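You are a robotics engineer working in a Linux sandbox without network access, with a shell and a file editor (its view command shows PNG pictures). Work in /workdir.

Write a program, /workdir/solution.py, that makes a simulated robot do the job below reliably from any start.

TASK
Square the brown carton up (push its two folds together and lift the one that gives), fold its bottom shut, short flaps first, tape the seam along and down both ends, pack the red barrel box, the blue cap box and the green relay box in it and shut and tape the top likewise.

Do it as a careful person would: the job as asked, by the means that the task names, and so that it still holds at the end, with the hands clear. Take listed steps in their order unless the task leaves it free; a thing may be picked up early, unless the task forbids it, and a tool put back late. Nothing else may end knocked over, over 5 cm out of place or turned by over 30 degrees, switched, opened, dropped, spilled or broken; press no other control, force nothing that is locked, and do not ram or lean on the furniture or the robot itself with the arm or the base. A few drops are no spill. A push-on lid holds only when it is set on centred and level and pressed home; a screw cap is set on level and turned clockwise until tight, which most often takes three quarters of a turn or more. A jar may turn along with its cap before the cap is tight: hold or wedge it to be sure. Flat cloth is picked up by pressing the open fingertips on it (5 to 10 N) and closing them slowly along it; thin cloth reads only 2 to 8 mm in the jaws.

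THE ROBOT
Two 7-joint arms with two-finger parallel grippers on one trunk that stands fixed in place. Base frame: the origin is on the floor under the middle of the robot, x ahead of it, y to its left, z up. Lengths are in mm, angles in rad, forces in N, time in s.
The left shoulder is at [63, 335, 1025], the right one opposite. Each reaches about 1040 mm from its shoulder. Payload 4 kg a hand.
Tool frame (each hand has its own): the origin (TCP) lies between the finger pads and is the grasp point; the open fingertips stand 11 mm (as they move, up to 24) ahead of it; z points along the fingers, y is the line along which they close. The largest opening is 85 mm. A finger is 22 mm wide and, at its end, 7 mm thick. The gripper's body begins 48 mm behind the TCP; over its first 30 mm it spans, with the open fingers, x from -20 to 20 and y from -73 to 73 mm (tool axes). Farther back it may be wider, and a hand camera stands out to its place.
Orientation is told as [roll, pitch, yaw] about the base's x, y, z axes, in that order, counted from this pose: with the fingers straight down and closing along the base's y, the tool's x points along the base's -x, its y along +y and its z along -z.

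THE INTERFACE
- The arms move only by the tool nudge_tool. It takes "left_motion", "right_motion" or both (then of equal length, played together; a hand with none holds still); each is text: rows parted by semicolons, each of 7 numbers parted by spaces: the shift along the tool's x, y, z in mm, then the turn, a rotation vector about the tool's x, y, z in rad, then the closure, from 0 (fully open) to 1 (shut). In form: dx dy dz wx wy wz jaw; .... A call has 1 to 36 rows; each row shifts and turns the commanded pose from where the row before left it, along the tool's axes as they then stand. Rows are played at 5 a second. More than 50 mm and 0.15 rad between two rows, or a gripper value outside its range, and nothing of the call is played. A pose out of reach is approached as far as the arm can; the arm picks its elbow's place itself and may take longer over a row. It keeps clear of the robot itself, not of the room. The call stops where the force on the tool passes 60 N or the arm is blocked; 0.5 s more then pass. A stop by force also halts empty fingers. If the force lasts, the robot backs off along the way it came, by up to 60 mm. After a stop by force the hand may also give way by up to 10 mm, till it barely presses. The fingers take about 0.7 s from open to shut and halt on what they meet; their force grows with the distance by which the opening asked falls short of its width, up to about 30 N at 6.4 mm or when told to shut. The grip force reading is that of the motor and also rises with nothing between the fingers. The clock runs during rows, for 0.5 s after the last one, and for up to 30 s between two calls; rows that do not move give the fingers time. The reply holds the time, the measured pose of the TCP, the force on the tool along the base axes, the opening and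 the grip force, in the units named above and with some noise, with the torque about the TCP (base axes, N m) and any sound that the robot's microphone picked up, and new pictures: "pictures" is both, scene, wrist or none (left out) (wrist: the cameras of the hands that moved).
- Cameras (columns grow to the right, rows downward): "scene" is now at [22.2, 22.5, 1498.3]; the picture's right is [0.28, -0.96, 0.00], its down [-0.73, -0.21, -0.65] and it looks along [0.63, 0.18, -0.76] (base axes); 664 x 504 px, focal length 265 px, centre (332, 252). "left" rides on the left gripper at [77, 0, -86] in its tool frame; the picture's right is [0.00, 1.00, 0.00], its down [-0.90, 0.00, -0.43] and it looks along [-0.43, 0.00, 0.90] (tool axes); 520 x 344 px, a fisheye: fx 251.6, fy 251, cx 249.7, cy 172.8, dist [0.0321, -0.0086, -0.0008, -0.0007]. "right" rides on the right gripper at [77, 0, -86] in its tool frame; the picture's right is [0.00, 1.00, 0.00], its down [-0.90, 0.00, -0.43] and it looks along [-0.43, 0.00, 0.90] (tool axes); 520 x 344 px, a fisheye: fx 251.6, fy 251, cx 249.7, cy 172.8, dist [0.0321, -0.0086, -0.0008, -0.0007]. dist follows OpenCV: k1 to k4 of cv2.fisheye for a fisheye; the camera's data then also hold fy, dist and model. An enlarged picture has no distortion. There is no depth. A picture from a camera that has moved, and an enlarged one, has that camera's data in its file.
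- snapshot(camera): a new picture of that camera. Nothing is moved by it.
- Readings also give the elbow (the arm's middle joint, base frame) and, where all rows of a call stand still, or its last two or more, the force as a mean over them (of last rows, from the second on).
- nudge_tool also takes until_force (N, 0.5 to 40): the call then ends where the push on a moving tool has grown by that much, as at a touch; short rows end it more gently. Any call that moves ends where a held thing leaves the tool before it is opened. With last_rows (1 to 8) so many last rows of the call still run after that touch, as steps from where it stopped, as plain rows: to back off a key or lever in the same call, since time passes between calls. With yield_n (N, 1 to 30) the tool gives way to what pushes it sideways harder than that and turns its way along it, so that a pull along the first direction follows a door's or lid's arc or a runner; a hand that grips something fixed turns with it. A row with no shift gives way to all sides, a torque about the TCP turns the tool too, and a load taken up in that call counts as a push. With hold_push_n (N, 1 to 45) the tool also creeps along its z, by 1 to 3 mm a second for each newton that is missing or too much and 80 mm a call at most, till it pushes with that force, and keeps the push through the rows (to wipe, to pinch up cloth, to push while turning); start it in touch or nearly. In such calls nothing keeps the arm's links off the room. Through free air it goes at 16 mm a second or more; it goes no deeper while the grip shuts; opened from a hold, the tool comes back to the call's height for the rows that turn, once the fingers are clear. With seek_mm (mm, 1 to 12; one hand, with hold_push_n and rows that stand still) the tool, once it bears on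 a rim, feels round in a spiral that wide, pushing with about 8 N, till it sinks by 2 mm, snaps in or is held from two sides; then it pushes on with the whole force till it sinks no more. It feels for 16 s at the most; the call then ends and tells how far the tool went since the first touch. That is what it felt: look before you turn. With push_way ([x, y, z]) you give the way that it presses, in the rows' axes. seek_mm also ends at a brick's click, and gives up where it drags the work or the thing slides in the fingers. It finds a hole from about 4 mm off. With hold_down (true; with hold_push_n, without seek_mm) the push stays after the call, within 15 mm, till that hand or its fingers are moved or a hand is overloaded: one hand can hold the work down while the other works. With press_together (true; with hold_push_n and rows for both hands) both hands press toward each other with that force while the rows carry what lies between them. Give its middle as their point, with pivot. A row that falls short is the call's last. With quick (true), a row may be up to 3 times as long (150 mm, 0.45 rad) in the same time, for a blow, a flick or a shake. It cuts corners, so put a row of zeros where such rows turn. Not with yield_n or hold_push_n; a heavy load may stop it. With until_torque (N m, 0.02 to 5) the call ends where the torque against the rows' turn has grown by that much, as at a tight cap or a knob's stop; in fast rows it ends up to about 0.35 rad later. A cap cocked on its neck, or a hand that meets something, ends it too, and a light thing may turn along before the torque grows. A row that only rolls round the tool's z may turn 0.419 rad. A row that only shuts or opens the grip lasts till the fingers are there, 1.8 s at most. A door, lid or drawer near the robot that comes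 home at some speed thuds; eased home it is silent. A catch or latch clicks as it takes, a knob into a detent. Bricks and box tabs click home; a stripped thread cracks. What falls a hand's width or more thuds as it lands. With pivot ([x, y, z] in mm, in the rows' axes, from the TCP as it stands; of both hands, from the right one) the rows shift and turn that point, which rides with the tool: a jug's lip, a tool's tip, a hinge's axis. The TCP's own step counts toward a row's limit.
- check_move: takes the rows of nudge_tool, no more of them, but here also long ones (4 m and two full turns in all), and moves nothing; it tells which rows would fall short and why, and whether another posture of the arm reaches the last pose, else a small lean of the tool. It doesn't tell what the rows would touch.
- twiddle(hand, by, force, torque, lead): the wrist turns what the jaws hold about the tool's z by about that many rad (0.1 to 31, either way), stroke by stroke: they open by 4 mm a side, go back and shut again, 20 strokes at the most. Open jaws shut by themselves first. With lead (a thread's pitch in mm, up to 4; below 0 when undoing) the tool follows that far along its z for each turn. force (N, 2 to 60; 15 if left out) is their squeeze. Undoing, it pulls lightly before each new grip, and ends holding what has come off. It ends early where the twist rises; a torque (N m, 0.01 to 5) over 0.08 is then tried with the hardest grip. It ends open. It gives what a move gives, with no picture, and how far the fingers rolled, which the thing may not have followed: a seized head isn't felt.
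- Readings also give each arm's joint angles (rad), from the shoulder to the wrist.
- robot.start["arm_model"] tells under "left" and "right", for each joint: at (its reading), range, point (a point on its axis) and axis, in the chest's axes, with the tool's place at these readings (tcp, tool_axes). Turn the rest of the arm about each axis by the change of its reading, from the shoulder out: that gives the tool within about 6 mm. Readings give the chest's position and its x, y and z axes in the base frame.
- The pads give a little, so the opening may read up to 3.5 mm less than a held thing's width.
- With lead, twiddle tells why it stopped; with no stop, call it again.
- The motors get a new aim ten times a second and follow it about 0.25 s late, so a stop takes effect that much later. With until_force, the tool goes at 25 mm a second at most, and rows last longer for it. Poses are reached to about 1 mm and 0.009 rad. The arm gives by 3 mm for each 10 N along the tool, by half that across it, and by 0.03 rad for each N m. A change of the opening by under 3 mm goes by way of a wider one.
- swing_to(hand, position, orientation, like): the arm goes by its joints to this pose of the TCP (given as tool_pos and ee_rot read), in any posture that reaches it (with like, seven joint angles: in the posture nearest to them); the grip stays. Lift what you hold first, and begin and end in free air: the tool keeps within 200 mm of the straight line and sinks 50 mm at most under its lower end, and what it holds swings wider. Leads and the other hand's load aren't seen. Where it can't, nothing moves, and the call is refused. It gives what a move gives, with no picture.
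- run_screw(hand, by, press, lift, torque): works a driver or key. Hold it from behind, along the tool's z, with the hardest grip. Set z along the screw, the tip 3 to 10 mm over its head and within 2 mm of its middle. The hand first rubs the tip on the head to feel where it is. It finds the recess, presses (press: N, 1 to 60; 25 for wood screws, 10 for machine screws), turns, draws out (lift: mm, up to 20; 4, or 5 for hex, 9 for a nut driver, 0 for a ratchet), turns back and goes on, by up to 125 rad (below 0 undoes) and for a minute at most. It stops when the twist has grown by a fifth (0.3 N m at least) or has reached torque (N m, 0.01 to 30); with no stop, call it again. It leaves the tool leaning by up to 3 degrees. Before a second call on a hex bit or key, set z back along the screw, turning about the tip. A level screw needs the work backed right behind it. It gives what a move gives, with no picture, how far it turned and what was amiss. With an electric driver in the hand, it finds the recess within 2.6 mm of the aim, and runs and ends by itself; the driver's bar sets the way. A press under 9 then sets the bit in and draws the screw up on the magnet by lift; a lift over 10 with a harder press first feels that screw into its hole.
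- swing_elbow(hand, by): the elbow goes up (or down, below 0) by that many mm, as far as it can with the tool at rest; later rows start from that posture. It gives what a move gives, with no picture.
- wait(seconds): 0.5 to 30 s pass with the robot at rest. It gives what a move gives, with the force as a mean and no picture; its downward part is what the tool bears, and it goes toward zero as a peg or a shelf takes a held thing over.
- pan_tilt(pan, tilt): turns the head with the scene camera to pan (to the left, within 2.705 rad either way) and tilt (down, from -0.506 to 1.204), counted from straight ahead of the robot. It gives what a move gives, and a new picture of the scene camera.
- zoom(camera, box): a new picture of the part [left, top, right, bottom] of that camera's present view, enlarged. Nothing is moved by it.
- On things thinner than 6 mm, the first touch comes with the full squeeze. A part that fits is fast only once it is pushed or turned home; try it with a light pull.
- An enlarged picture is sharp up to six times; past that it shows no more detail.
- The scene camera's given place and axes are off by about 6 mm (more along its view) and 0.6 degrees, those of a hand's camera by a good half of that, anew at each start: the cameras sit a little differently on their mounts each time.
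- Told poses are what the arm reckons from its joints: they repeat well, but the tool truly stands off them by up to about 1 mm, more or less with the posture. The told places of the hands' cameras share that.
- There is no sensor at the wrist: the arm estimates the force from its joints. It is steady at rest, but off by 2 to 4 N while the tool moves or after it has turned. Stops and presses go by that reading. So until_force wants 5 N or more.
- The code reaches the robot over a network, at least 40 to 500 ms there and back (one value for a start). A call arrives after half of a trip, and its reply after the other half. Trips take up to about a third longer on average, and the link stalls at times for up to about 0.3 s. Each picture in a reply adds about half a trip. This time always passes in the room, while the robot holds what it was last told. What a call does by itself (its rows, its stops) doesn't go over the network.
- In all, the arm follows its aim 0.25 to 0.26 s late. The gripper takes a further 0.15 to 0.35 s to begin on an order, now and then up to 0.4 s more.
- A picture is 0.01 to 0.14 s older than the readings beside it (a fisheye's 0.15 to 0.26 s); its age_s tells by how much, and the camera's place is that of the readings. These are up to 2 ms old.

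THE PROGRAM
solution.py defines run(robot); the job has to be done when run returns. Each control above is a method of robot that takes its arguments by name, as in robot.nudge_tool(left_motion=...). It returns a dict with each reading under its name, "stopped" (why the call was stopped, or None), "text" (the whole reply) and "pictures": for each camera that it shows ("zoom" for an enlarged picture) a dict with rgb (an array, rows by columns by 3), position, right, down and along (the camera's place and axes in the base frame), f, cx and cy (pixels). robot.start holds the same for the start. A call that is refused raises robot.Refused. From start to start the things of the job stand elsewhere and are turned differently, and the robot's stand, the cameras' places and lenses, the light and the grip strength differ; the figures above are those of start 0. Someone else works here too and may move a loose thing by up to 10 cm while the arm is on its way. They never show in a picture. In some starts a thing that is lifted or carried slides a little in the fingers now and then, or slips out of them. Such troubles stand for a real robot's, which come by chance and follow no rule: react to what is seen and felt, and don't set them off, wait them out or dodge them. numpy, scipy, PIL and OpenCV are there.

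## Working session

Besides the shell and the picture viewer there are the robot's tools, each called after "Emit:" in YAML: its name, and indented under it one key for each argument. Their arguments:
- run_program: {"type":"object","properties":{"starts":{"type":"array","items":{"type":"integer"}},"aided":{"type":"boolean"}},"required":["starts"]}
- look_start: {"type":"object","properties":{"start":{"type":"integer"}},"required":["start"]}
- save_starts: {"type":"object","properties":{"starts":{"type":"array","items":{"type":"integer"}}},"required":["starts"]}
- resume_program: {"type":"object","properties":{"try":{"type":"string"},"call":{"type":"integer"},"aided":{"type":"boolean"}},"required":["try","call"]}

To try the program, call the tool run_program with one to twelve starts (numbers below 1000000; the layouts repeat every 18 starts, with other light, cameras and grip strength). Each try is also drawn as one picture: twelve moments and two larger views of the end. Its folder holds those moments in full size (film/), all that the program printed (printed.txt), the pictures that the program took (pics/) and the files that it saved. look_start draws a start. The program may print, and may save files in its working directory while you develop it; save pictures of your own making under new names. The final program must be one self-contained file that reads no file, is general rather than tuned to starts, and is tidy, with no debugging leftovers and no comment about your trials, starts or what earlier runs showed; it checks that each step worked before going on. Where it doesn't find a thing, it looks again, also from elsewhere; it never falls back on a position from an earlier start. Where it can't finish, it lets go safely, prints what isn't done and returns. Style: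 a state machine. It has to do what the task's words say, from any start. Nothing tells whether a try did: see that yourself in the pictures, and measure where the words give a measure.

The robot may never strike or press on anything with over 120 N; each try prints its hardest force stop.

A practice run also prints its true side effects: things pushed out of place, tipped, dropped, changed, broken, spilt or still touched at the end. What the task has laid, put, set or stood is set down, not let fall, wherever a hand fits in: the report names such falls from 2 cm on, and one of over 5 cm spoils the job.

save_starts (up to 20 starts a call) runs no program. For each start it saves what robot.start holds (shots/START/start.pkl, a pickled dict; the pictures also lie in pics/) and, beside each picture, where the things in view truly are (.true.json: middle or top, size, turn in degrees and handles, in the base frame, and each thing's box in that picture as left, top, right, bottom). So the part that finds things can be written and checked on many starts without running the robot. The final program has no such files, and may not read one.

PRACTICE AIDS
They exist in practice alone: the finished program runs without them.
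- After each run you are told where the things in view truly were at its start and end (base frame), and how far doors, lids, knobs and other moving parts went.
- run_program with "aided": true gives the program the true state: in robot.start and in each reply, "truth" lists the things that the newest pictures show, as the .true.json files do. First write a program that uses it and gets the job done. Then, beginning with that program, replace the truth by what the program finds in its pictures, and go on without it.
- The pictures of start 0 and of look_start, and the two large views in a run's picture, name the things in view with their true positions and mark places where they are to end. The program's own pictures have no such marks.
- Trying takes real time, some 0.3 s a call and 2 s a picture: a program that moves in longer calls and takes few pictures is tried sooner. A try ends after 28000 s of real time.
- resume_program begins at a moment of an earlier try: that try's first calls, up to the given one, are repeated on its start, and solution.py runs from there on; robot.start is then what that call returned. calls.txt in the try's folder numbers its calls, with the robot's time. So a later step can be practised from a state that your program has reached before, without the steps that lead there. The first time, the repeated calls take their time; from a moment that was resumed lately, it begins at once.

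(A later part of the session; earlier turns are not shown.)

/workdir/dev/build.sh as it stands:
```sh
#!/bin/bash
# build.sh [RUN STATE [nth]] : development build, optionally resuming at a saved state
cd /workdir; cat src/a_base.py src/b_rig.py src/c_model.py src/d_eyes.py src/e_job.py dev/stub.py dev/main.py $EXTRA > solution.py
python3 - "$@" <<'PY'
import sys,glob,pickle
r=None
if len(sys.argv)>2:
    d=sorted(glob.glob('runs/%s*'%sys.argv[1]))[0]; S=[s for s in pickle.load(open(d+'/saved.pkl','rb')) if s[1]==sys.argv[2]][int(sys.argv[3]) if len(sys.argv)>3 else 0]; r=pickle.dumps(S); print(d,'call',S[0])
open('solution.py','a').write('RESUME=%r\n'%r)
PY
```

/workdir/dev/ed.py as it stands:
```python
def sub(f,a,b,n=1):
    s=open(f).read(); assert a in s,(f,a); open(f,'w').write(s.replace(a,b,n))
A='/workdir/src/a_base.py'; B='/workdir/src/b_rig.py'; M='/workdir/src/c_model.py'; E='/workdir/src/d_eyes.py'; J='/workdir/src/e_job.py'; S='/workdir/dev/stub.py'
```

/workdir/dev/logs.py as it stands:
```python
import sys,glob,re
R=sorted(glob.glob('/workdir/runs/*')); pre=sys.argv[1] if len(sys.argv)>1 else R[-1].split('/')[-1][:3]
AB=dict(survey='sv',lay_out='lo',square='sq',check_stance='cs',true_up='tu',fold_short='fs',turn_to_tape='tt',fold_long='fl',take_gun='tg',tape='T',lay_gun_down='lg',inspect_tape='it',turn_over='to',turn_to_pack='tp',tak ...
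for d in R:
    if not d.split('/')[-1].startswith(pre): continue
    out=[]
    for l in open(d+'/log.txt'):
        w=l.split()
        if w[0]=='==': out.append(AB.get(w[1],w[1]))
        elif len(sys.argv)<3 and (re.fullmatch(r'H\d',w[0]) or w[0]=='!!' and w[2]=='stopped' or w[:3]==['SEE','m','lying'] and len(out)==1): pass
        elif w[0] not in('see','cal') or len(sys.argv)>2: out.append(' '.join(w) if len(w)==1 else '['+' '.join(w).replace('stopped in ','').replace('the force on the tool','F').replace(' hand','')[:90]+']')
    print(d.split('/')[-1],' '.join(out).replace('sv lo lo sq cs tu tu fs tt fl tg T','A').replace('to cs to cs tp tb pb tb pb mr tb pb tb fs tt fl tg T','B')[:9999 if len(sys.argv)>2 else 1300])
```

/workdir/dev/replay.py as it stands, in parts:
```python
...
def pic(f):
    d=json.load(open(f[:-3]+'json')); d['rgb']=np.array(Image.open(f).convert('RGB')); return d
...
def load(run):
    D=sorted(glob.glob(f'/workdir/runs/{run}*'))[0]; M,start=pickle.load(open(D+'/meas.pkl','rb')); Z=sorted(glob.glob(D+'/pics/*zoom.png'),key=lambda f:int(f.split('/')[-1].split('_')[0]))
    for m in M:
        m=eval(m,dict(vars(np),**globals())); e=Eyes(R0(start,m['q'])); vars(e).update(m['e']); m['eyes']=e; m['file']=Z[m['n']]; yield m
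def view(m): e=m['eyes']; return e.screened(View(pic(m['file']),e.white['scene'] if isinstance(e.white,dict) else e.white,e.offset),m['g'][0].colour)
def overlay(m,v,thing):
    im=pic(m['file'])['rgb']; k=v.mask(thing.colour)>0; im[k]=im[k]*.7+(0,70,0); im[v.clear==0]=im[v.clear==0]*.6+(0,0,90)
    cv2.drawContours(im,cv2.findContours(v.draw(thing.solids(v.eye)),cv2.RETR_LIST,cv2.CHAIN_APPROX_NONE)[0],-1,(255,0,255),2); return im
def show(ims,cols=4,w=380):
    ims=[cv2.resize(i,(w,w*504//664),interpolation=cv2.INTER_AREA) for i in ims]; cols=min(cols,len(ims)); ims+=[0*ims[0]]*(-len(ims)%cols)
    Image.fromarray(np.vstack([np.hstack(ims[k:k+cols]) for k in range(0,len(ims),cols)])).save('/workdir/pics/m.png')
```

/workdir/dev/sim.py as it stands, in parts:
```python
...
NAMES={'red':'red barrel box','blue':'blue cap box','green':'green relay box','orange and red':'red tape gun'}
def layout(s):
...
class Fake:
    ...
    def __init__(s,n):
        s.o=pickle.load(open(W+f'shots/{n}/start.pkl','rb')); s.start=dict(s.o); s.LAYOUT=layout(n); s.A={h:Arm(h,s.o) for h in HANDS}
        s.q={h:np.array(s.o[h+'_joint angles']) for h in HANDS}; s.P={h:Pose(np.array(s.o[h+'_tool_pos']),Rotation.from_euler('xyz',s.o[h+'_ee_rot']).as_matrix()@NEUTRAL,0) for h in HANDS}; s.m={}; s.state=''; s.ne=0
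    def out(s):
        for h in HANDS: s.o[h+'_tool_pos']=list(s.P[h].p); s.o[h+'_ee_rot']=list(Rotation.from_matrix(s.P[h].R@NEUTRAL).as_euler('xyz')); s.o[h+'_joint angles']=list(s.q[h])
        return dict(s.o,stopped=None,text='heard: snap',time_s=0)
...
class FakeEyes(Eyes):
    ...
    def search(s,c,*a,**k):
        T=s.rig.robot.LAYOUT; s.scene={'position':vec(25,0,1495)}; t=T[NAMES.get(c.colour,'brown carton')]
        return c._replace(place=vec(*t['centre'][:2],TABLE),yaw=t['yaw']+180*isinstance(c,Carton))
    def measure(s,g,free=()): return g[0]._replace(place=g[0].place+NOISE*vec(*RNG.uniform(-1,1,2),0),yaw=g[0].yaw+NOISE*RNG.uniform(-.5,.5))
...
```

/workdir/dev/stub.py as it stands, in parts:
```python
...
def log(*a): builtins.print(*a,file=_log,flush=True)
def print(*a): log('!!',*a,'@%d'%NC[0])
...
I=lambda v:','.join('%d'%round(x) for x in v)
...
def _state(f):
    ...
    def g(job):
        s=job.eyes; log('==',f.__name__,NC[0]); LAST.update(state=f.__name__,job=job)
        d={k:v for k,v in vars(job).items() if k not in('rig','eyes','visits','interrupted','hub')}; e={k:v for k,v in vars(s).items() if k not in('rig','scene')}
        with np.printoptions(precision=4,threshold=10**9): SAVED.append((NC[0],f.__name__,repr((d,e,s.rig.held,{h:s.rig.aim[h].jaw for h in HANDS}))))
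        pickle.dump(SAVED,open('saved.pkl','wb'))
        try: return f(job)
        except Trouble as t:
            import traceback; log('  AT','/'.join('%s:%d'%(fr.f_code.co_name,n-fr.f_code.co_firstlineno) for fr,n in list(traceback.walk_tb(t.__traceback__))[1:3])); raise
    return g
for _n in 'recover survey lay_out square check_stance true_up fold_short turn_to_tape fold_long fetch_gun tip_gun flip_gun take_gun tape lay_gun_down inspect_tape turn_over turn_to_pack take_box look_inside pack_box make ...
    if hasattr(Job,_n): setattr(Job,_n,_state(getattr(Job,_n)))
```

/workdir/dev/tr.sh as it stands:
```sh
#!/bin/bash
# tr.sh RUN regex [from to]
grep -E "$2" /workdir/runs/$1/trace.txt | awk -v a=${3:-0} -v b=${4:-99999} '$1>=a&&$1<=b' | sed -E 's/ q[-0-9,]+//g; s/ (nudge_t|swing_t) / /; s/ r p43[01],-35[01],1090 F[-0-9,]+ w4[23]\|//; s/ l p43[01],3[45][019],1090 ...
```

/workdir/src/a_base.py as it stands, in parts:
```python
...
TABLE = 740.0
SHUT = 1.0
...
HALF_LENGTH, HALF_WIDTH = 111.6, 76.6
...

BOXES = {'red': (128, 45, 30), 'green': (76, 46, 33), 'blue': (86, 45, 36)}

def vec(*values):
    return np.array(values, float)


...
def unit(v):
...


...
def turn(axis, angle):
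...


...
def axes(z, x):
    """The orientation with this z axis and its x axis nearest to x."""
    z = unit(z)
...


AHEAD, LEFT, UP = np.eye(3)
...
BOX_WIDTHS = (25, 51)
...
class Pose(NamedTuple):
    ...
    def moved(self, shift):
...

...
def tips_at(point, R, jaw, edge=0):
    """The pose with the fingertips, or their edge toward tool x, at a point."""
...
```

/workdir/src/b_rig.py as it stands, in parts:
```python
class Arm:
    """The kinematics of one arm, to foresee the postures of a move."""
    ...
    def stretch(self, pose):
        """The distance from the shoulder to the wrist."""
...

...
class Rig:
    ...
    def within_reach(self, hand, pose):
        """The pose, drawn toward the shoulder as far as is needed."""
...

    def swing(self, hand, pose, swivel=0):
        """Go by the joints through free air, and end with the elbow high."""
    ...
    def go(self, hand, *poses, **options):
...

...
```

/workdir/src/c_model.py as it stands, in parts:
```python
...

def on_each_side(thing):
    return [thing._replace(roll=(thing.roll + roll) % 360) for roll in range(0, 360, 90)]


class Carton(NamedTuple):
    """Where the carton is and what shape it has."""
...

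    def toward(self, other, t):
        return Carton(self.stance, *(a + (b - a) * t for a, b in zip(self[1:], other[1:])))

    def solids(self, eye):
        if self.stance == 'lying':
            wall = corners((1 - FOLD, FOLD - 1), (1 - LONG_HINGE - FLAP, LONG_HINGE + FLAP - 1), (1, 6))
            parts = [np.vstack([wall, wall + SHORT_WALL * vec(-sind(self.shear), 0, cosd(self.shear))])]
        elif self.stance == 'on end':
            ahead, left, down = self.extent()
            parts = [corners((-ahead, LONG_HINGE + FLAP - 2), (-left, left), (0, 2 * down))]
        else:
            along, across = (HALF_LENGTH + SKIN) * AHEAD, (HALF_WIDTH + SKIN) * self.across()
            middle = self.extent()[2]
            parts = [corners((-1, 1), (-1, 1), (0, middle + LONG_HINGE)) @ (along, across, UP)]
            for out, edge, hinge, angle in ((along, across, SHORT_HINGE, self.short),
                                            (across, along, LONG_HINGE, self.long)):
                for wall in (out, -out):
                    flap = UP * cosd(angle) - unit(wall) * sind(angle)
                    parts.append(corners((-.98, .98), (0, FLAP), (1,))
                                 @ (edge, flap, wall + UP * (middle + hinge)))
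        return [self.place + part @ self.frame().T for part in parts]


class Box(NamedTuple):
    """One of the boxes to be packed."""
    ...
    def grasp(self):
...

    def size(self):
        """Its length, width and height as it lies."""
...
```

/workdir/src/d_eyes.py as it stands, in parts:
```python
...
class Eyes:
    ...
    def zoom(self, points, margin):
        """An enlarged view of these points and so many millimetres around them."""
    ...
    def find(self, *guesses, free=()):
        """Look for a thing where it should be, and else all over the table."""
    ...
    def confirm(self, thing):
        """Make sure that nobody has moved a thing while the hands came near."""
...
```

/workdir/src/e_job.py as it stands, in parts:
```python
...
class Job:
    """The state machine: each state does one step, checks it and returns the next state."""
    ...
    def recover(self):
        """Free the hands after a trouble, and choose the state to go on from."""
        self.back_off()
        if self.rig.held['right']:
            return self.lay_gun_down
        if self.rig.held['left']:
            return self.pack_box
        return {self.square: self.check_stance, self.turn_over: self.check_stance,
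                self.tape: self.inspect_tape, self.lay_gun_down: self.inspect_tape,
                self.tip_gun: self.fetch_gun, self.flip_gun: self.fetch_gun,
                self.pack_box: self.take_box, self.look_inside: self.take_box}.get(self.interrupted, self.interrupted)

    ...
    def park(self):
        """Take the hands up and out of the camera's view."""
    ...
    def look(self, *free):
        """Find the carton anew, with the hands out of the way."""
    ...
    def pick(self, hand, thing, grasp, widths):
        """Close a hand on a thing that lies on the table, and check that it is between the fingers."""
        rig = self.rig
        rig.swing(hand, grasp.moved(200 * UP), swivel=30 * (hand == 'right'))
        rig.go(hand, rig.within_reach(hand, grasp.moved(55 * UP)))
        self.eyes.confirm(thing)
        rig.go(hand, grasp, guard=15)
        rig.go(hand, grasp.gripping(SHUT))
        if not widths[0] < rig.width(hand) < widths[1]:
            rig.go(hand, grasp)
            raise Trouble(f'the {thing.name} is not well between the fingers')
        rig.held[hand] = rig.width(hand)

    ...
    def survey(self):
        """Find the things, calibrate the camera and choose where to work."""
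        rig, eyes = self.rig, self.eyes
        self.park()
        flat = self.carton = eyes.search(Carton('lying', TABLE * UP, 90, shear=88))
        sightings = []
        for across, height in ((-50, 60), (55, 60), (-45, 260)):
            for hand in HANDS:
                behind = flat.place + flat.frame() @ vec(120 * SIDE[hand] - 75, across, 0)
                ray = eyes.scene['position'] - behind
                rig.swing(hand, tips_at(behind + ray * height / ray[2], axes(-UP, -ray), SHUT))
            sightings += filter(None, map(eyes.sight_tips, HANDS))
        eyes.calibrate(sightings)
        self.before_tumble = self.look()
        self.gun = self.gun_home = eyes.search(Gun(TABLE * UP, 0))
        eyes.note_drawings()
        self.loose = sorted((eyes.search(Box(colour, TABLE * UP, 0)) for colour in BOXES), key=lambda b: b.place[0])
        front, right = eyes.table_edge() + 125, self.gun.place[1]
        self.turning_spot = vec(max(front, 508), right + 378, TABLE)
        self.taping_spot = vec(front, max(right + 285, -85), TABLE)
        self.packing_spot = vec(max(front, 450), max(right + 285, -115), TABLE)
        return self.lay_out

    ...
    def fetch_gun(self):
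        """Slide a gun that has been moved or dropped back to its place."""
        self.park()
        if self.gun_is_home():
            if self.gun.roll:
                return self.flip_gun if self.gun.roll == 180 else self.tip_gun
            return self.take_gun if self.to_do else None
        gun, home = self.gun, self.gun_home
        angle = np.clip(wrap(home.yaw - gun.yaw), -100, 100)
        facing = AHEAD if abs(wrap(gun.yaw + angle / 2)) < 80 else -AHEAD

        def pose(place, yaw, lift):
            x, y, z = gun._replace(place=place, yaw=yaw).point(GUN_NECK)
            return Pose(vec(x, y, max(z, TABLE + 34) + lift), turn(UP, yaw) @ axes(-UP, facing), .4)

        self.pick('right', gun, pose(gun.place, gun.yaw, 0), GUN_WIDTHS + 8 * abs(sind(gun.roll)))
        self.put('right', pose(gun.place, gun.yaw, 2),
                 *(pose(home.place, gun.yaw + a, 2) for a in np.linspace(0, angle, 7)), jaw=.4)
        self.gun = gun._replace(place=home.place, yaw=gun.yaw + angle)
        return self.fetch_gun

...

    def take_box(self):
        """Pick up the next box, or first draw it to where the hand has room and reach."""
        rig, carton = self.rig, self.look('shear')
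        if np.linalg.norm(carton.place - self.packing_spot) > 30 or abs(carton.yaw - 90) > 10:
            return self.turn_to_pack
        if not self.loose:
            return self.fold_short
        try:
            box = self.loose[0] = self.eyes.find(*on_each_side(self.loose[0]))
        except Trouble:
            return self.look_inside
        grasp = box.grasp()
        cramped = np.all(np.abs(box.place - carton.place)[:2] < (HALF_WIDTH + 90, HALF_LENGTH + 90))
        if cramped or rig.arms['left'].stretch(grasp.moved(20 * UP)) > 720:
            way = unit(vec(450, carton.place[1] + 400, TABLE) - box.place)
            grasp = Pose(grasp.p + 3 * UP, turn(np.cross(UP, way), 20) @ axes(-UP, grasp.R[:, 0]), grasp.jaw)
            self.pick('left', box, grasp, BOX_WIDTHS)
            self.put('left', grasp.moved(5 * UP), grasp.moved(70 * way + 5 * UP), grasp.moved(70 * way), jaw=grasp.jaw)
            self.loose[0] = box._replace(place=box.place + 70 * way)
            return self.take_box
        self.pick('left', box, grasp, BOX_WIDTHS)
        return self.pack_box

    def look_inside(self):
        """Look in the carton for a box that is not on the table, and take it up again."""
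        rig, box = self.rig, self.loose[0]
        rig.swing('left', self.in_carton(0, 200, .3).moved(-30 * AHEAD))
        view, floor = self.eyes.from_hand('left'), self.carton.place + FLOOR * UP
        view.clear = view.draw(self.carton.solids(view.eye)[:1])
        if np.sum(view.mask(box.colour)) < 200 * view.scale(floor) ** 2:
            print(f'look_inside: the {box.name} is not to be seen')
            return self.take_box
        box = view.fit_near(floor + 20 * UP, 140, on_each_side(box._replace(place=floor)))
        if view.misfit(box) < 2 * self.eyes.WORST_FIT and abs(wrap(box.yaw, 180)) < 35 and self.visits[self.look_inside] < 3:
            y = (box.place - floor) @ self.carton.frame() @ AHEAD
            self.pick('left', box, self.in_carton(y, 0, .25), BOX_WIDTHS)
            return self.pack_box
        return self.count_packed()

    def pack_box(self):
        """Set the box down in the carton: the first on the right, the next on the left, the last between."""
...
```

```bash
cd /workdir && dev/tr.sh 058_start119 "fetch_gun" 230 258 | cut -c1-90; grep -i "see" runs/058_start119/log.txt | head -8
```

```text
239 fetch_gun:15/pick:3 t610 l p430,350,1089 F-1,0,2 w42| r p725,-264,983 F0,0,0 w43| C461
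240 fetch_gun:15/pick:3 t612 r p725,-264,983 F0,0,0 w51| C461,30,864 y-170 t90 Bb=53 Fb=53
241 fetch_gun:15/pick:4 t614 l p430,350,1089 F-1,0,2 w42| r p727,-264,839 F-1,0,0 w51| C46
243 fetch_gun:15/pick:6 t618 l p430,350,1089 F-1,-1,2 w42| r p727,-264,784 F2,-2,2 w51| C4
244 fetch_gun:15/pick:7 t620 r p727,-264,784 F2,-2,5 w34| C461,30,864 y-170 t90 Bb=53 Fb=5
245 fetch_gun:15/pick:9 t622 l p430,350,1089 F-1,-1,1 w42| r p727,-264,783 F2,-2,0 w51| C4
247 fetch_gun:2/park:8 t626 l p430,350,1089 F-1,0,2 w42| r p727,-263,980 F1,-2,-1 w51| C46
248 fetch_gun:2/park:10 t630 l p430,350,1089 F-2,0,3 w42| r p430,-350,1090 F2,-1,1 w51| C4
249 fetch_gun:2/park:10 t632 l p430,350,1089 F-2,0,3 w42| C461,30,864 y-170 t90 Bb=53 Fb=5
251 fetch_gun:15/pick:3 t637 l p430,350,1089 F-3,1,1 w42| r p725,-264,983 F0,-2,1 w43| C46
252 fetch_gun:15/pick:3 t638 l p430,350,1089 F-3,0,1 w42| r p725,-264,983 F0,-1,1 w51| C46
253 fetch_gun:15/pick:4 t640 r p725,-264,839 F1,-2,1 w51| C461,30,864 y-170 t90 Bb=53 Fb=5
255 fetch_gun:15/pick:6 t644 l p430,350,1089 F-2,0,2 w42| r p725,-264,784 F1,0,2 w51| C461
256 fetch_gun:15/pick:7 t646 r p725,-264,785 F0,-1,4 w34| C461,30,864 y-170 t90 Bb=53 Fb=5
257 fetch_gun:15/pick:9 t647 l p430,350,1089 F-2,-1,2 w42| r p725,-264,783 F1,0,1 w51| C46
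  see m invert 474,-45,9,-2,92,58 m0.07 e0,0,-1
  SEE m orange 638,-200,-41,180 m0.75 e-31,49,153
  SEE m orange 637,-199,-40,180 m0.75 e-32,50,154
  see m orange 666,-252,166,270 m0.10 e-3,-3,0
  see m orange 666,-252,166,270 m0.10 e-3,-3,0
  see c orange 667,-252,167,270 m0.09 e-2,-3,1
  see m orange 664,-252,167,270 m0.10 e-3,-2,1
  see c orange 665,-252,167,270 m0.10 e-2,-2,1
```

```bash
cd /workdir && sed -i 's/GUN_WIDTHS + 8 \*/GUN_WIDTHS + 12 */' src/e_job.py && dev/build.sh 057_start119 take_gun -3
```

```text
runs/057_start119 call 226
```

Emit:
resume_program:
  try: "057_start119"
  call: 226
  aided: true

```text
start 119: the program ran to its end; ended at 1680 s after 440 calls; force stops 1, the hardest at 73 N; side effects: none; picture: runs/059_start119/film.png
truly, at the start (base frame, mm): brown carton middle [575.0, 83.0, 742.0], turned -88.0 degrees; red barrel box middle [414.0, 363.0, 755.0], turned 124.0 degrees; brown carton inside top [533.0, 82.0, 818.0], turned -88.0 degrees; blue cap box middle [538.0, 273.0, 758.0], turned -45.0 degrees; green relay box middle [631.0, 391.0, 756.0], turned 80.0 degrees; brown carton back bottom flap middle [493.0, -69.0, 751.0], turned to 0.0 degrees (shut 90.0, open 0.0); brown carton front bottom flap middle [489.0, 81.0, 742.0], turned to 0.0 degrees (shut 90.0, open 0.0); brown carton left bottom flap middle [492.0, 116.0, 748.0], turned to 0.0 degrees (shut 90.0, open 0.0); brown carton back wall middle [580.0, -67.0, 751.0], turned to 178.0 degrees (shut 90.0, open 0.0); brown carton left wall middle [574.0, 118.0, 748.0], turned to 2.0 degrees (shut 90.0, open 0.0); brown carton back top flap middle [666.0, -64.0, 751.0], turned to 0.0 degrees (shut 90.0, open 0.0); brown carton front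 top flap middle [662.0, 86.0, 742.0], turned to 0.0 degrees (shut 90.0, open 0.0); brown carton left top flap middle [657.0, 121.0, 748.0], turned to 0.0 degrees (shut 90.0, open 0.0)
truly, at the end (base frame, mm): brown carton middle [470.0, 28.0, 790.0], turned 6.0 degrees; red tape gun middle [562.0, -330.0, 769.0], turned 9.0 degrees; brown carton back top flap middle [482.0, -86.0, 838.0], turned to 90.2 degrees (shut 90.0, open 0.0); brown carton back wall middle [486.0, -124.0, 790.0], turned to 90.0 degrees (shut 90.0, open 0.0); brown carton left top flap middle [405.0, -56.0, 834.0], turned to 90.0 degrees (shut 90.0, open 0.0); wide-bore barrel middle [550.0, -560.0, 752.0], turned -90.0 degrees; brown carton right top flap middle [551.0, -40.0, 834.0], turned to 90.0 degrees (shut 90.0, open 0.0); brown carton left wall middle [367.0, -60.0, 790.0], turned to 90.0 degrees (shut 90.0, open 0.0); brown carton front top flap middle [474.0, -10.0, 838.0], turned to 90.3 degrees (shut 90.0, open 0.0); wide-bore barrel middle [480.0, -630.0, 752.0], turned -10.0 degrees
truly, parts that move: brown carton back bottom flap turns from 90 (shut) to 0 (open) degrees: 0 at the start, 0 to 90.3 on the way, 90 at the end; brown carton front bottom flap turns from 90 (shut) to 0 (open) degrees: 0 at the start, 0 to 90.4 on the way, 90 at the end; brown carton left bottom flap turns from 90 (shut) to 0 (open) degrees: 0 at the start, 0 to 90.5 on the way, 89.7 at the end; brown carton back wall turns from 90 (shut) to 0 (open) degrees: 178 at the start, 89.9 to 178 on the way, 90 at the end; brown carton left wall turns from 90 (shut) to 0 (open) degrees: 2 at the start, 2 to 90.1 on the way, 90 at the end; brown carton back top flap turns from 90 (shut) to 0 (open)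 degrees: 0 at the start, -1.6 to 90.3 on the way, 90.2 at the end; brown carton front top flap turns from 90 (shut) to 0 (open) degrees: 0 at the start, -1.4 to 90.3 on the way, 90.3 at the end; brown carton left top flap turns from 90 (shut) to 0 (open) degrees: 0 at the start, -0.1 to 128.2 on the way, 90 at the end
```

```bash
cd /workdir && python3 dev/logs.py 059
```

```text
059_start119 tg [SEE m orange 636,-199,-41,180 m0.76 e-33,50,153] [SEE m orange 637,-199,-40,180 m0.76 e-32,50,154] fg [INHAND red tape -103,-17,29 tilt 90 @245 fetch_gun:16/put:2 w34] fg [SEE m orange 559,-330,67,270 m0.22 e-3,3,1] [SEE c orange 560,-329,66,270 m0.26 e-2,4,0] [INHAND red tape 13,-18,-9 tilt 90 @257 fetch_gun:16/put:2 w34] fg tip_gun fg [INHAND red tape 7,0,-19 tilt 0 @278 fetch_gun:16/put:2 w22] fg tg T lg it C0.45 C0.23 C0.15 to cs to cs tp tb pb [INHAND red barre -35,-80,204 tilt 0 @413 pack_box:7 w0] [THUD 413 pack_box:7] [AT pack_box:7/go:1] [!! pack_box: the load slipped out of the left @413] rec tb [SEE m red 436,175,206,0 m1.00 e-37,84,-154] [SEE m red 471,117,182,0 m0.32 e-2,26,-178] [AT take_box:16/pick:5] [!! take_box: the red box has moved @425] rec tb [SEE c red 473,112,-2,0 m0.27 e-1,0,1] [AT take_box:16/pick:5] [!! take_box: the red box has moved @435] rec tb tp tb [SEE m red 473,117,-5,0 m0.17 e-1,-1,0] [STOP 459 take_box:16/pick:4 row 5 (left): F passed i] [AT take_box:16/pick:4] rec tb [INHAND red barre 2,-1,19 tilt 0 @473 take_box:17/put:2 w49] tb pb tb pb mr tb pb tb fs tt fl tg T lg it C0.38 C0.17 C0.12 fg
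```

```bash
cd /workdir && python3 - <<'EOF'
exec(open('/workdir/dev/ed.py').read())
s=open(J).read(); a=s.index("        grasp = box.grasp()\n        cramped"); b=s.index("    def look_inside")
s=s[:a]+'''        offset = box.place - carton.place
        gaps = np.abs(offset) - (HALF_WIDTH, HALF_LENGTH, np.inf)
        if gaps.max() < 90:
            outward = np.sign(offset) * (gaps == gaps.max())
            return self.drag_box(outward, LEFT * ((outward[1] or 1) * (HALF_LENGTH + 115) - offset[1]))
        if rig.arms['left'].stretch(box.grasp().moved(20 * UP)) > 720:
            nearer = unit(vec(450, carton.place[1] + 400, TABLE) - box.place)
            return self.drag_box(nearer, 70 * nearer)
        self.pick('left', box, box.grasp(), BOX_WIDTHS)
        return self.pack_box

    def drag_box(self, lean, shift):
        """Shift the next box with the fingertips on its top and the hand leaning to one side."""
        rig, box = self.rig, self.loose[0]
        press = tips_at(box.place + (box.size()[2] - 3) * UP, axes(-UP - .47 * lean, AHEAD), SHUT)
        rig.swing('left', press.moved(190 * UP))
        rig.go('left', press.moved(20 * UP), guard=15)
        rig.go('left', press, press.moved(shift), step=8)
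        self.loose[0] = box._replace(place=box.place + shift)
        return self.take_box

'''+s[b:]
open(J,'w').write(s)
sub(J,"rig.go(hand, rig.within_reach(hand, grasp.moved(55 * UP)))","rig.go(hand, rig.within_reach(hand, grasp.moved(55 * UP)), guard=15)")
EOF
python3 -c "
import pickle
print([s[:2] for s in pickle.load(open('/workdir/runs/059_start119/saved.pkl','rb'))][12:24])"; sed -n '1p;226,228p;414p' runs/059_start119/calls.txt; dev/build.sh 059_start119 take_box 1
```

```text
[(359, 'check_stance'), (364, 'turn_over'), (383, 'check_stance'), (388, 'turn_to_pack'), (400, 'take_box'), (410, 'pack_box'), (413, 'recover'), (414, 'take_box'), (425, 'recover'), (426, 'take_box'), (435, 'recover'), (436, 'take_box')]
1 8.2 s swing_to
226 583.2 s nudge_tool
227 584.5 s pan_tilt
228 590.5 s swing_to
414 1045.1 s nudge_tool
runs/059_start119 call 414
```

Emit:
resume_program:
  try: "059_start119"
  call: 414
  aided: true

```text
start 119: the program ran to its end; ended at 1879 s after 313 calls; force stops 0; side effects: none; picture: runs/060_start119/film.png
truly, at the start (base frame, mm): brown carton middle [575.0, 83.0, 742.0], turned -88.0 degrees; red barrel box middle [414.0, 363.0, 755.0], turned 124.0 degrees; brown carton inside top [533.0, 82.0, 818.0], turned -88.0 degrees; blue cap box middle [538.0, 273.0, 758.0], turned -45.0 degrees; green relay box middle [631.0, 391.0, 756.0], turned 80.0 degrees; brown carton back bottom flap middle [493.0, -69.0, 751.0], turned to 0.0 degrees (shut 90.0, open 0.0); brown carton front bottom flap middle [489.0, 81.0, 742.0], turned to 0.0 degrees (shut 90.0, open 0.0); brown carton left bottom flap middle [492.0, 116.0, 748.0], turned to 0.0 degrees (shut 90.0, open 0.0); brown carton back wall middle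 [580.0, -67.0, 751.0], turned to 178.0 degrees (shut 90.0, open 0.0); brown carton left wall middle [574.0, 118.0, 748.0], turned to 2.0 degrees (shut 90.0, open 0.0); brown carton back top flap middle [666.0, -64.0, 751.0], turned to 0.0 degrees (shut 90.0, open 0.0); brown carton front top flap middle [662.0, 86.0, 742.0], turned to 0.0 degrees (shut 90.0, open 0.0); brown carton left top flap middle [657.0, 121.0, 748.0], turned to 0.0 degrees (shut 90.0, open 0.0)
truly, at the end (base frame, mm): brown carton middle [468.0, 28.0, 790.0], turned 8.0 degrees; red tape gun middle [562.0, -330.0, 769.0], turned 9.0 degrees; brown carton back top flap middle [483.0, -86.0, 838.0], turned to 90.2 degrees (shut 90.0, open 0.0); brown carton back wall middle [489.0, -124.0, 790.0], turned to 89.9 degrees (shut 90.0, open 0.0); brown carton left top flap middle [405.0, -58.0, 834.0], turned to 90.0 degrees (shut 90.0, open 0.0); wide-bore barrel middle [550.0, -560.0, 752.0], turned -90.0 degrees; brown carton left wall middle [368.0, -63.0, 790.0], turned to 90.1 degrees (shut 90.0, open 0.0); brown carton right top flap middle [551.0, -38.0, 834.0], turned to 90.0 degrees (shut 90.0, open 0.0); brown carton front top flap middle [473.0, -10.0, 838.0], turned to 90.3 degrees (shut 90.0, open 0.0); wide-bore barrel middle [480.0, -630.0, 752.0], turned -10.0 degrees
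truly, parts that move: brown carton back bottom flap turns from 90 (shut) to 0 (open) degrees: 0 at the start, 0 to 90.3 on the way, 90 at the end; brown carton front bottom flap turns from 90 (shut) to 0 (open) degrees: 0 at the start, 0 to 90.4 on the way, 90 at the end; brown carton left bottom flap turns from 90 (shut) to 0 (open) degrees: 0 at the start, 0 to 90.5 on the way, 89.7 at the end; brown carton back wall turns from 90 (shut) to 0 (open) degrees: 178 at the start, 89.9 to 178 on the way, 89.9 at the end; brown carton left wall turns from 90 (shut) to 0 (open) degrees: 2 at the start, 2 to 90.1 on the way, 90.1 at the end; brown carton back top flap turns from 90 (shut) to 0 (open) degrees: 0 at the start, -1 to 90.4 on the way, 90.2 at the end; brown carton front top flap turns from 90 (shut) to 0 (open) degrees: 0 at the start, -1.6 to 90.5 on the way, 90.3 at the end; brown carton left top flap turns from 90 (shut) to 0 (open) degrees: 0 at the start, 0 to 126.1 on the way, 90 at the end
```

```bash
cd /workdir && python3 dev/logs.py 060; dev/tr.sh 060_start119 drag_box | cut -c1-150; grep -i "see m red" runs/060_start119/log.txt
```

```text
060_start119 tb [SEE m red 436,175,206,0 m1.00 e-38,217,-152] [SEE m red 489,62,190,0 m1.00 e15,104,-168] look_inside pb [INHAND red barre -2,0,19 tilt 1 @435 pack_box:5 w44] tb pb [THUD 454 pack_box:5] [AT pack_box:5/go:1] [!! pack_box: the load slipped out of the left @454] rec tb pb mr tb pb [THUD 494 pack_box:5] [AT pack_box:5/go:1] [!! pack_box: the load slipped out of the left @494] rec tb [SEE m green 895,331,90,270 m1.00 e341,26,49] [SEE m green 1275,338,90,270 m1.00 e721,33,49] pb [INHAND green rel -29,-73,203 tilt 0 @511 pack_box:7 w0] [THUD 511 pack_box:7] [AT pack_box:7/go:1] [!! pack_box: the load slipped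 out of the left @511] rec tb [SEE m green 570,85,12,0 m1.00 e93,-32,11] [SEE m green 567,58,3,0 m1.00 e90,-59,2] [SEE m green 474,117,3,0 m0.20 e-3,0,2] tb pb tb fs tt fl tg T [INHAND red tape 1,1,-4 tilt 94 @615 tape:16 w22] lg [STOP 651 lay_gun_down:11 row 5 (right): F changed] [INHAND red tape 0,0,0 tilt 0 @652 lay_gun_down:14/put:2 w22] it C0.00 C0.02 [!! inspect_tape: the top is not wholly taped @661] tg T lg it C0.39 C0.14 C0.12 fg
520 take_box:15/drag_box:4 t1303 l p474,127,981 F0,-1,0 w42| C397,-46,790 y90 t90  
521 take_box:15/drag_box:4 t1305 l p474,127,981 F-1,-1,0 w0| C397,-46,790 y90 t90  
522 take_box:15/drag_box:5 t1313 l p474,128,811 F0,1,0 w0| C397,-46,790 y90 t90  
523 take_box:15/drag_box:6 t1316 l p475,189,796 F0,-5,8 w0| C397,-46,790 y90 t90  
  SEE m red 436,175,206,0 m1.00 e-38,217,-152
  SEE m red 489,62,190,0 m1.00 e15,104,-168
```

```bash
cd /workdir && dev/tr.sh 060_start119 " tape:|lay_gun" 610 653 | sed -E 's/ l p[^|]*\|//; s/\/roll:1//' | cut -c1-110; python3 - <<'EOF'
exec(open('/workdir/dev/replay.py').read())
L=[m for m in load('060_start119') if m['state']=='inspect_tape']
Z=sorted(glob.glob('/workdir/runs/060_start119/pics/*zoom.png'),key=lambda f:int(f.split('/')[-1].split('_')[0]))
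show([pic(m['file'])['rgb'] for m in L]+[pic(Z[Z.index(L[-1]['file'])+2])['rgb']],3,500)
EOF
```

```text
614 tape:16 t1591 r p572,-277,984 F-1,-2,-4 w22| C466,32,790 y7 t90 Bt=53 Ft=53  
615 tape:16 t1592 r p572,-277,984 F-1,-2,-4 w22| C466,32,790 y7 t90 Bt=53 Ft=53  
616 tape:17 t1594 r p572,-277,984 F-1,-2,-4 w22| C466,32,790 y7 t90 Bt=53 Ft=53  
617 tape:18 t1596 r p572,-277,984 F-1,-2,-5 w22| C466,32,790 y7 t90  
618 tape:20 t1599 r p577,-207,1077 F0,-1,-6 w22| C466,32,790 y7 t90  
620 tape:20 t1603 r p664,-26,1063 F0,-1,-4 w22| C466,32,790 y7 t90  
622 tape:20 t1606 r p706,-21,1014 F0,-2,-6 w22| C466,32,790 y7 t90  
624 tape:20 t1609 r p748,-16,924 F0,-1,-5 w22| C466,32,790 y7 t90  
626 tape:22 t1613 r p746,-19,951 F9,0,-6 w23| C465,32,791 y7 t90 rip, rip 
627 tape:23 t1621 r p621,-32,1046 F0,0,-4 w22| C465,32,790 y7 t90  
628 swing_e tape:23 t1624 r p620,-31,1046 F0,1,-3 w22| C465,32,790 y7 t90  
629 tape:23 t1627 r p584,-36,1048 F0,0,-4 w22| C465,32,790 y7 t90  
631 tape:25 t1633 r p493,-45,1044 F1,1,3 w22| C465,32,790 y7 t90 rip 
632 tape:26 t1634 r p493,-46,1044 F0,0,-3 w22| C465,32,790 y7 t90  stopped in row 3 (left hand): the held t
633 tape:26 t1638 r p493,-46,1044 F0,-1,-3 w22| C465,32,790 y7 t90  
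634 swing_e tape:26 t1640 r p493,-46,1045 F0,0,-2 w22| C465,32,790 y7 t90  
635 tape:26 t1641 r p493,-46,1045 F0,0,-3 w22| C465,32,790 y7 t90  
636 tape:28 t1646 r p421,-52,1044 F3,0,12 w22| C465,32,790 y7 t90 snap 
637 tape:29 t1649 r p421,-52,1044 F3,1,12 w22| C465,32,790 y7 t90  
638 tape:30 t1653 r p376,-59,1046 F0,1,-5 w22| C465,32,790 y7 t90  
640 tape:32 t1662 r p218,-77,981 F-1,-1,-2 w22| C466,31,790 y7 t90 rip 
641 swing_e tape:32 t1663 r p218,-76,980 F-1,-1,-3 w22| C466,31,790 y7 t90  
642 tape:32 t1667 r p179,-82,921 F0,0,-3 w22| C466,31,790 y7 t90  
643 tape:33 t1670 r p191,-79,888 F-12,-2,-4 w22| C471,29,790 y7 t90 rip 
644 tape:36 t1672 r p234,-75,946 F0,-1,-6 w22| C471,29,790 y7 t90  
645 tape:36 t1673 r p248,-74,956 F0,1,-6 w22| C471,29,790 y7 t90  
646 tape:36 t1674 r p259,-72,963 F-2,-2,-7 w22| C471,29,790 y7 t90 snap 
647 tape:40 t1675 r p239,-75,964 F1,0,-6 w22| C471,29,790 y7 t90  
648 tape:41 t1677 r p239,-74,964 F1,0,-6 w22| C467,30,790 y8 t90  
649 lay_gun_down:8 t1681 r p305,-219,1032 F2,0,-6 w22| C467,30,790 y8 t90  
650 lay_gun_down:10 t1685 r p543,-233,1054 F2,2,-6 w22| C467,30,790 y8 t90  
651 lay_gun_down:11 t1691 r p542,-232,941 F-1,-1,-3 w22| C467,30,790 y8 t90  stopped in row 5 (right hand): th
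652 lay_gun_down:14/put:2 t1698 r p509,-357,773 F-2,0,2 w22| C467,30,790 y8 t90  
653 lay_gun_down:14/put:3 t1699 r p510,-357,773 F0,0,0 w52| C467,30,790 y8 t90  
```

View /workdir/pics/m.png

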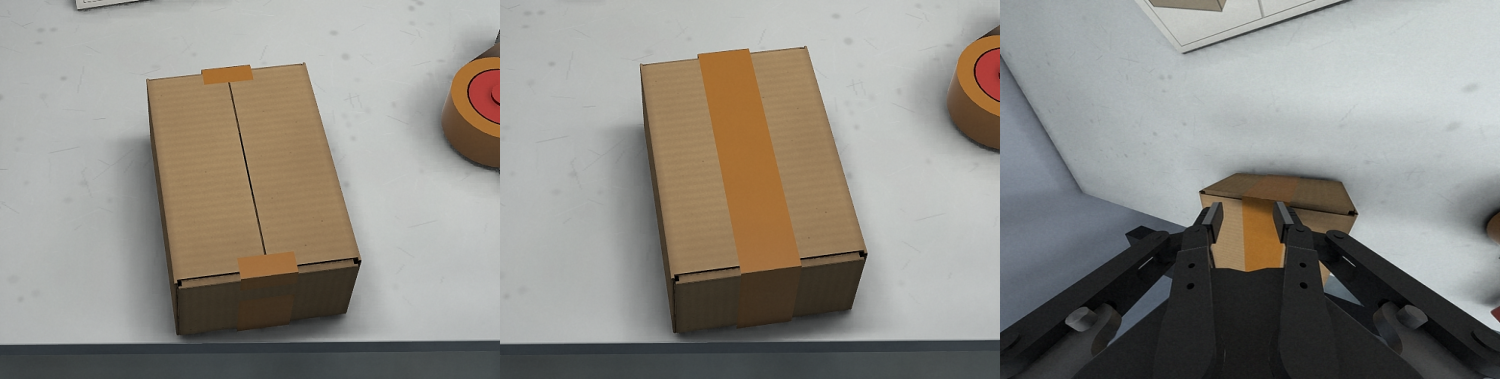

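```bash
cd /workdir; python3 - <<'EOF'
exec(open('/workdir/dev/ed.py').read())
s=open(J).read(); a=s.index("    def take_box"); b=s.index("    def look_inside")
s=s[:a]+'''    def take_box(self):
        """Find the next box and pick it up."""
        carton = self.look('shear')
        if np.linalg.norm(carton.place - self.packing_spot) > 30 or abs(carton.yaw - 90) > 10:
            return self.turn_to_pack
        if not self.loose:
            return self.fold_short
        try:
            box = self.eyes.find(*on_each_side(self.loose[0]))
        except Trouble:
            return self.look_inside
        self.loose = [box, *(self.eyes.measure([other]) or other for other in self.loose[1:])]
        if self.room_at(box) < 0:
            return self.drag_box
        self.pick('left', box, box.grasp(), BOX_WIDTHS)
        return self.pack_box

    def room_at(self, box):
        """How much room and reach the hand has to spare in picking up a box."""
        grasp = box.grasp()
        fingers = [grasp.p + side * 38 * grasp.R[:, 1] for side in (-1, 1)]
        return min(np.linalg.norm(self.carton.beyond(box.place)) - 90,
                   720 - self.rig.arms['left'].stretch(grasp.moved(20 * UP)),
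                   *(np.linalg.norm(other.beyond(finger)) - 15 for other in self.loose[1:] for finger in fingers))

    def drag_box(self):
        """Press the fingertips on the next box, and draw it to the nearest place with room and reach."""
        rig, box = self.rig, self.loose[0]
        front = min(box.place[0], self.taping_spot[0] - 80)
        goals = [box._replace(place=box.place + turn(UP, angle) @ LEFT * length)
                 for length in range(40, 241, 20) for angle in range(0, 360, 30)]
        goal = max((goal for goal in goals if goal.place[0] >= front), key=lambda goal: min(self.room_at(goal), 20))
        outward = self.carton.beyond(box.place)
        lean = unit(outward) if 0 < np.linalg.norm(outward) < 90 else -AHEAD
        press = tips_at(box.place + (box.size()[2] - 3) * UP, axes(-UP - .47 * lean, AHEAD), SHUT)
        rig.swing('left', press.moved(190 * UP))
        rig.go('left', press.moved(20 * UP), guard=15)
        rig.go('left', press, press.moved(goal.place - box.place), step=8)
        self.loose[0] = goal
        return self.take_box

'''+s[b:]
open(J,'w').write(s)
sub(J,"self.loose = sorted((eyes.search(Box(colour, TABLE * UP, 0)) for colour in BOXES), key=lambda b: b.place[0])","self.loose = [eyes.search(Box(colour, TABLE * UP, 0)) for colour in BOXES]")
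sub(A,"'green': (76, 46, 33), 'blue': (86, 45, 36)}","'blue': (86, 45, 36), 'green': (76, 46, 33)}")
sub(M,'''def on_each_side(thing):''','''def beyond(thing, half_sizes, point):
    """The level way from a thing's outline to a point; zero if the point is within it."""
    frame, half = turn(UP, thing.yaw), vec(*half_sizes[:2], np.inf)
    local = (point - thing.place) @ frame
    return frame @ (local - np.clip(local, -half, half))


def on_each_side(thing):''')
sub(M,'''    def toward(self, other, t):''','''    def beyond(self, point):
        return beyond(self, (HALF_LENGTH, HALF_WIDTH), point)

    def toward(self, other, t):''')
sub(M,'''    def solids(self, eye):
        """Its coloured''','''    def beyond(self, point):
        return beyond(self, self.size() / 2, point)

    def solids(self, eye):
        """Its coloured''')
sub(J,"""                self.pack_box: self.take_box, self.look_inside: self.take_box}.get(self.interrupted, self.interrupted)""","""                self.drag_box: self.take_box, self.pack_box: self.take_box,
                self.look_inside: self.take_box}.get(self.interrupted, self.interrupted)""")
sub(S,"take_box look_inside","take_box drag_box look_inside")
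EOF
cat > /tmp/t5.py <<'EOF'
s=open('/workdir/dev/sim.py').read(); exec(s[:s.index('BODY=')])
for n in range(18):
    T=layout(n); o=pickle.load(open(W+f'shots/{n}/start.pkl','rb')); j=Job.__new__(Job); g=T['red tape gun']['centre']
    class R:
        arms={'left':Arm('left',o)}
        def swing(s,*a): pass
        def go(s,h,*p,**k): s.st=max(s.arms['left'].stretch(q) for q in p)
    j.rig=R(); front=g[0]-212+125; j.taping_spot=vec(front,0,0); j.carton=Carton('upright',vec(max(front,450),max(g[1]+285,-115),TABLE),90)
    j.loose=[Box(c,vec(*T[NAMES[c]]['centre'][:2],TABLE),T[NAMES[c]]['yaw']) for c in BOXES if NAMES[c] in T]; out=[]
    while j.loose:
        b=j.loose[0]; out.append('%s %d'%(b.colour,j.room_at(b)))
        if j.room_at(b)<0: j.drag_box(); out.append('drag %s by %s st %d'%(b.place[:2],np.round(j.loose[0].place-b.place)[:2],j.rig.st))
        j.loose.pop(0)
    print(n,*out)
EOF
python3 /tmp/t5.py
```

```text
0 red 66 blue 102 green 6
1 red 112 blue 71 green 122
2 red 102 blue 33 green 171
3 red 115 blue 85 green 99
4 red 111 blue 82 green 9
5 red 46 blue 65 green 89
6 red 72 blue 86 green 50
7 red 48 blue 44 green 164
8 red 54 blue 143 green 85
9 red 59 blue 93 green 30
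10 red 85 blue 75 green 70
11 red 86 blue 52 green 153
12 red 49 blue 65 green 72
13 red 50 blue 87 green 176
14 red 56 blue 130 green 144
15 red 74 blue 13 green 142
16 red 41 blue 19 green 120
17 red 49 blue 70 green 45
```

```bash
cd /workdir && cat > dev/x_d.py <<'EOF'


def lay_out(self):
    self.carton=Carton('upright',self.packing_spot,90); self.room_at=lambda b: Job.room_at(self,b)-c
    while self.loose:
        c=Job.room_at(self,self.loose[0])+10; b=self.loose[0]
        self.drag_box(); self.park(); log('  want',I(b.place),I(self.loose[0].place)); log('  got',self.eyes.find(*on_each_side(self.loose.pop(0))))
Job.lay_out=_state(lay_out)
EOF
EXTRA=dev/x_d.py dev/build.sh
```

```text
(no output)
```

Emit:
run_program:
  starts: [2]
  aided: true

```text
start 2: the program ran to its end; ended at 138 s after 67 calls; force stops 0; side effects: none; picture: runs/061_start2/film.png
truly, at the start (base frame, mm): brown carton middle [609.0, 67.0, 742.0], turned -90.0 degrees; red barrel box middle [492.0, 369.0, 755.0], turned 170.0 degrees; brown carton inside top [566.0, 67.0, 818.0], turned -90.0 degrees; blue cap box middle [788.0, 323.0, 758.0], turned -32.0 degrees; green relay box middle [647.0, 330.0, 756.0], turned 145.0 degrees; brown carton back bottom flap middle [521.0, -83.0, 751.0], turned to 0.0 degrees (shut 90.0, open 0.0); brown carton back wall middle [607.0, -83.0, 751.0], turned to 178.0 degrees (shut 90.0, open 0.0); brown carton back top flap middle [694.0, -84.0, 751.0], turned to 0.0 degrees (shut 90.0, open 0.0); brown carton front bottom flap middle [522.0, 67.0, 742.0], turned to 0.0 degrees (shut 90.0, open 0.0); brown carton left bottom flap middle [526.0, 102.0, 748.0], turned to 0.0 degrees (shut 90.0, open 0.0);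 brown carton left wall middle [609.0, 102.0, 748.0], turned to 2.0 degrees (shut 90.0, open 0.0); brown carton front top flap middle [695.0, 66.0, 742.0], turned to 0.0 degrees (shut 90.0, open 0.0); brown carton left top flap middle [691.0, 101.0, 748.0], turned to 0.0 degrees (shut 90.0, open 0.0); red tape gun middle [609.0, -331.0, 769.0], turned 10.0 degrees; leaflet middle [919.0, 10.0, 873.0], turned -90.0 degrees
truly, at the end (base frame, mm): brown carton middle [609.0, 67.0, 742.0], turned -90.0 degrees; red barrel box middle [521.0, 458.0, 755.0], turned 180.0 degrees; brown carton inside top [566.0, 67.0, 818.0], turned -90.0 degrees; blue cap box middle [752.0, 256.0, 758.0], turned -30.0 degrees; green relay box middle [606.0, 399.0, 756.0], turned 144.0 degrees; red tape gun middle [609.0, -331.0, 769.0], turned 10.0 degrees; brown carton right bottom flap middle [524.0, -118.0, 744.0], turned to -0.0 degrees (shut 90.0, open 0.0); brown carton left bottom flap middle [526.0, 102.0, 748.0], turned to 0.0 degrees (shut 90.0, open 0.0); wide-bore barrel middle [600.0, -560.0, 752.0], turned -90.0 degrees; brown carton back bottom flap middle [521.0, -83.0, 751.0], turned to 0.0 degrees (shut 90.0, open 0.0)
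truly, parts that move: brown carton back bottom flap turns from 90 (shut) to 0 (open) degrees: 0 at the start, 0 to 0 on the way, 0 at the end; brown carton back wall turns from 90 (shut) to 0 (open) degrees: 178 at the start, 178 to 178 on the way, 178 at the end; brown carton back top flap turns from 90 (shut) to 0 (open) degrees: 0 at the start, 0 to 0 on the way, 0 at the end; brown carton front bottom flap turns from 90 (shut) to 0 (open) degrees: 0 at the start, 0 to 0 on the way, 0 at the end; brown carton left bottom flap turns from 90 (shut) to 0 (open) degrees: 0 at the start, 0 to 0 on the way, 0 at the end; brown carton left wall turns from 90 (shut) to 0 (open) degrees: 2 at the start, 2 to 2 on the way, 2 at the end; brown carton front top flap turns from 90 (shut) to 0 (open) degrees: 0 at the start, 0 to 0 on the way, 0 at the end; brown carton left top flap turns from 90 (shut) to 0 (open) degrees: 0 at the start, 0 to 0 on the way, 0 at the end
```

```bash
cd /workdir && python3 dev/logs.py 061; dev/tr.sh 061_start2 drag_box:12 | cut -c1-100; dev/build.sh
```

```text
061_start2 sv lo drag_box [want 490,368,740 456,388,740] [SEE m red 548,421,172,90 m0.49 e-2,-12,3] [SEE m red 542,423,169,90 m0.51 e-8,-10,0] [got Box(colour='red', place=array([548.3, 431. , 740. ]), yaw=np.float64(168.9716752629648] drag_box [want 785,321,740 745,252,740] [got Box(colour='blue', place=array([749.1, 254.9, 740. ]), yaw=np.float64(-29.513099278233] drag_box [want 645,329,740 605,398,740] [got Box(colour='green', place=array([604. , 397.3, 740. ]), yaw=np.float64(144.07629717527]
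43 lay_out:4/drag_box:12 t80 l p445,387,789 F0,-2,1 w0| C609,67,742 y-90 t0  
55 lay_out:4/drag_box:12 t107 l p738,252,802 F-1,1,9 w0| C609,67,742 y-90 t0  
63 lay_out:4/drag_box:12 t130 l p598,398,799 F2,-1,11 w0| C609,67,742 y-90 t0  
```

```bash
cd /workdir && python3 - <<'EOF'
exec(open('/workdir/dev/replay.py').read())
L=[m for m in load('061_start2') if m['r'].colour=='red'][1:]
for m in L: print(m['file'][-12:],m['g'][0],m['r'],m['m'])
show([overlay(m,view(m),m['r']) for m in L],3,420)
EOF
```

```text
057_zoom.png Box(colour='red', place=array([455.614 , 387.5314, 740.    ]), yaw=np.float64(170.2071814388751), roll=0) Box(colour='red', place=array([548.3243, 421.0321, 740.    ]), yaw=np.float64(172.43461999279904), roll=90) 0.49087807098445435
058_zoom.png Box(colour='red', place=array([548.3243, 421.0321, 740.    ]), yaw=np.float64(172.43461999279904), roll=90) Box(colour='red', place=array([542.2058, 422.6376, 740.    ]), yaw=np.float64(169.2189154363845), roll=90) 0.506205867349732
061_zoom.png Box(colour='red', place=array([548.0801, 431.061 , 740.    ]), yaw=np.float64(169.04112968328985), roll=0) Box(colour='red', place=array([548.3297, 431.0196, 740.    ]), yaw=np.float64(168.97167526296482), roll=0) 0.05277953561023834
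```

View /workdir/pics/m.png

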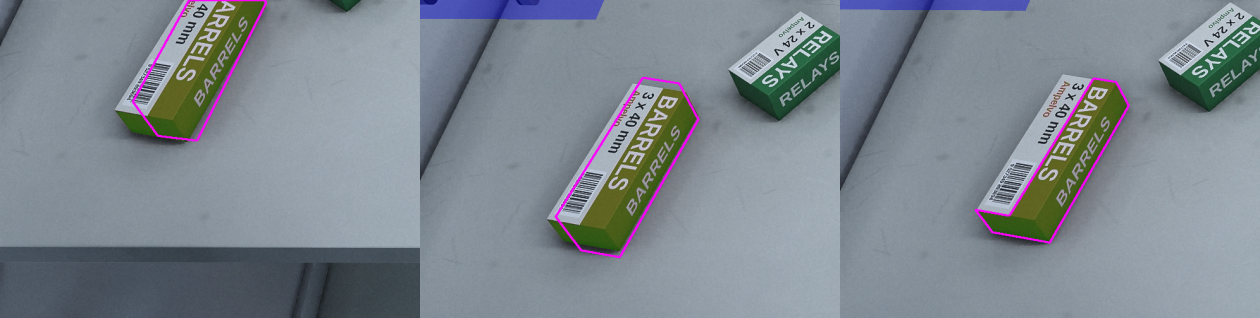

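```bash
cd /workdir && python3 - <<'EOF'
exec(open('/workdir/dev/ed.py').read())
sub(J,"""        rig.go('left', press.moved(20 * UP), guard=15)
""","""        rig.go('left', press.moved(30 * UP), guard=15)
        self.eyes.confirm(box)
""")
EOF
dev/build.sh
```

```text
(no output)
```

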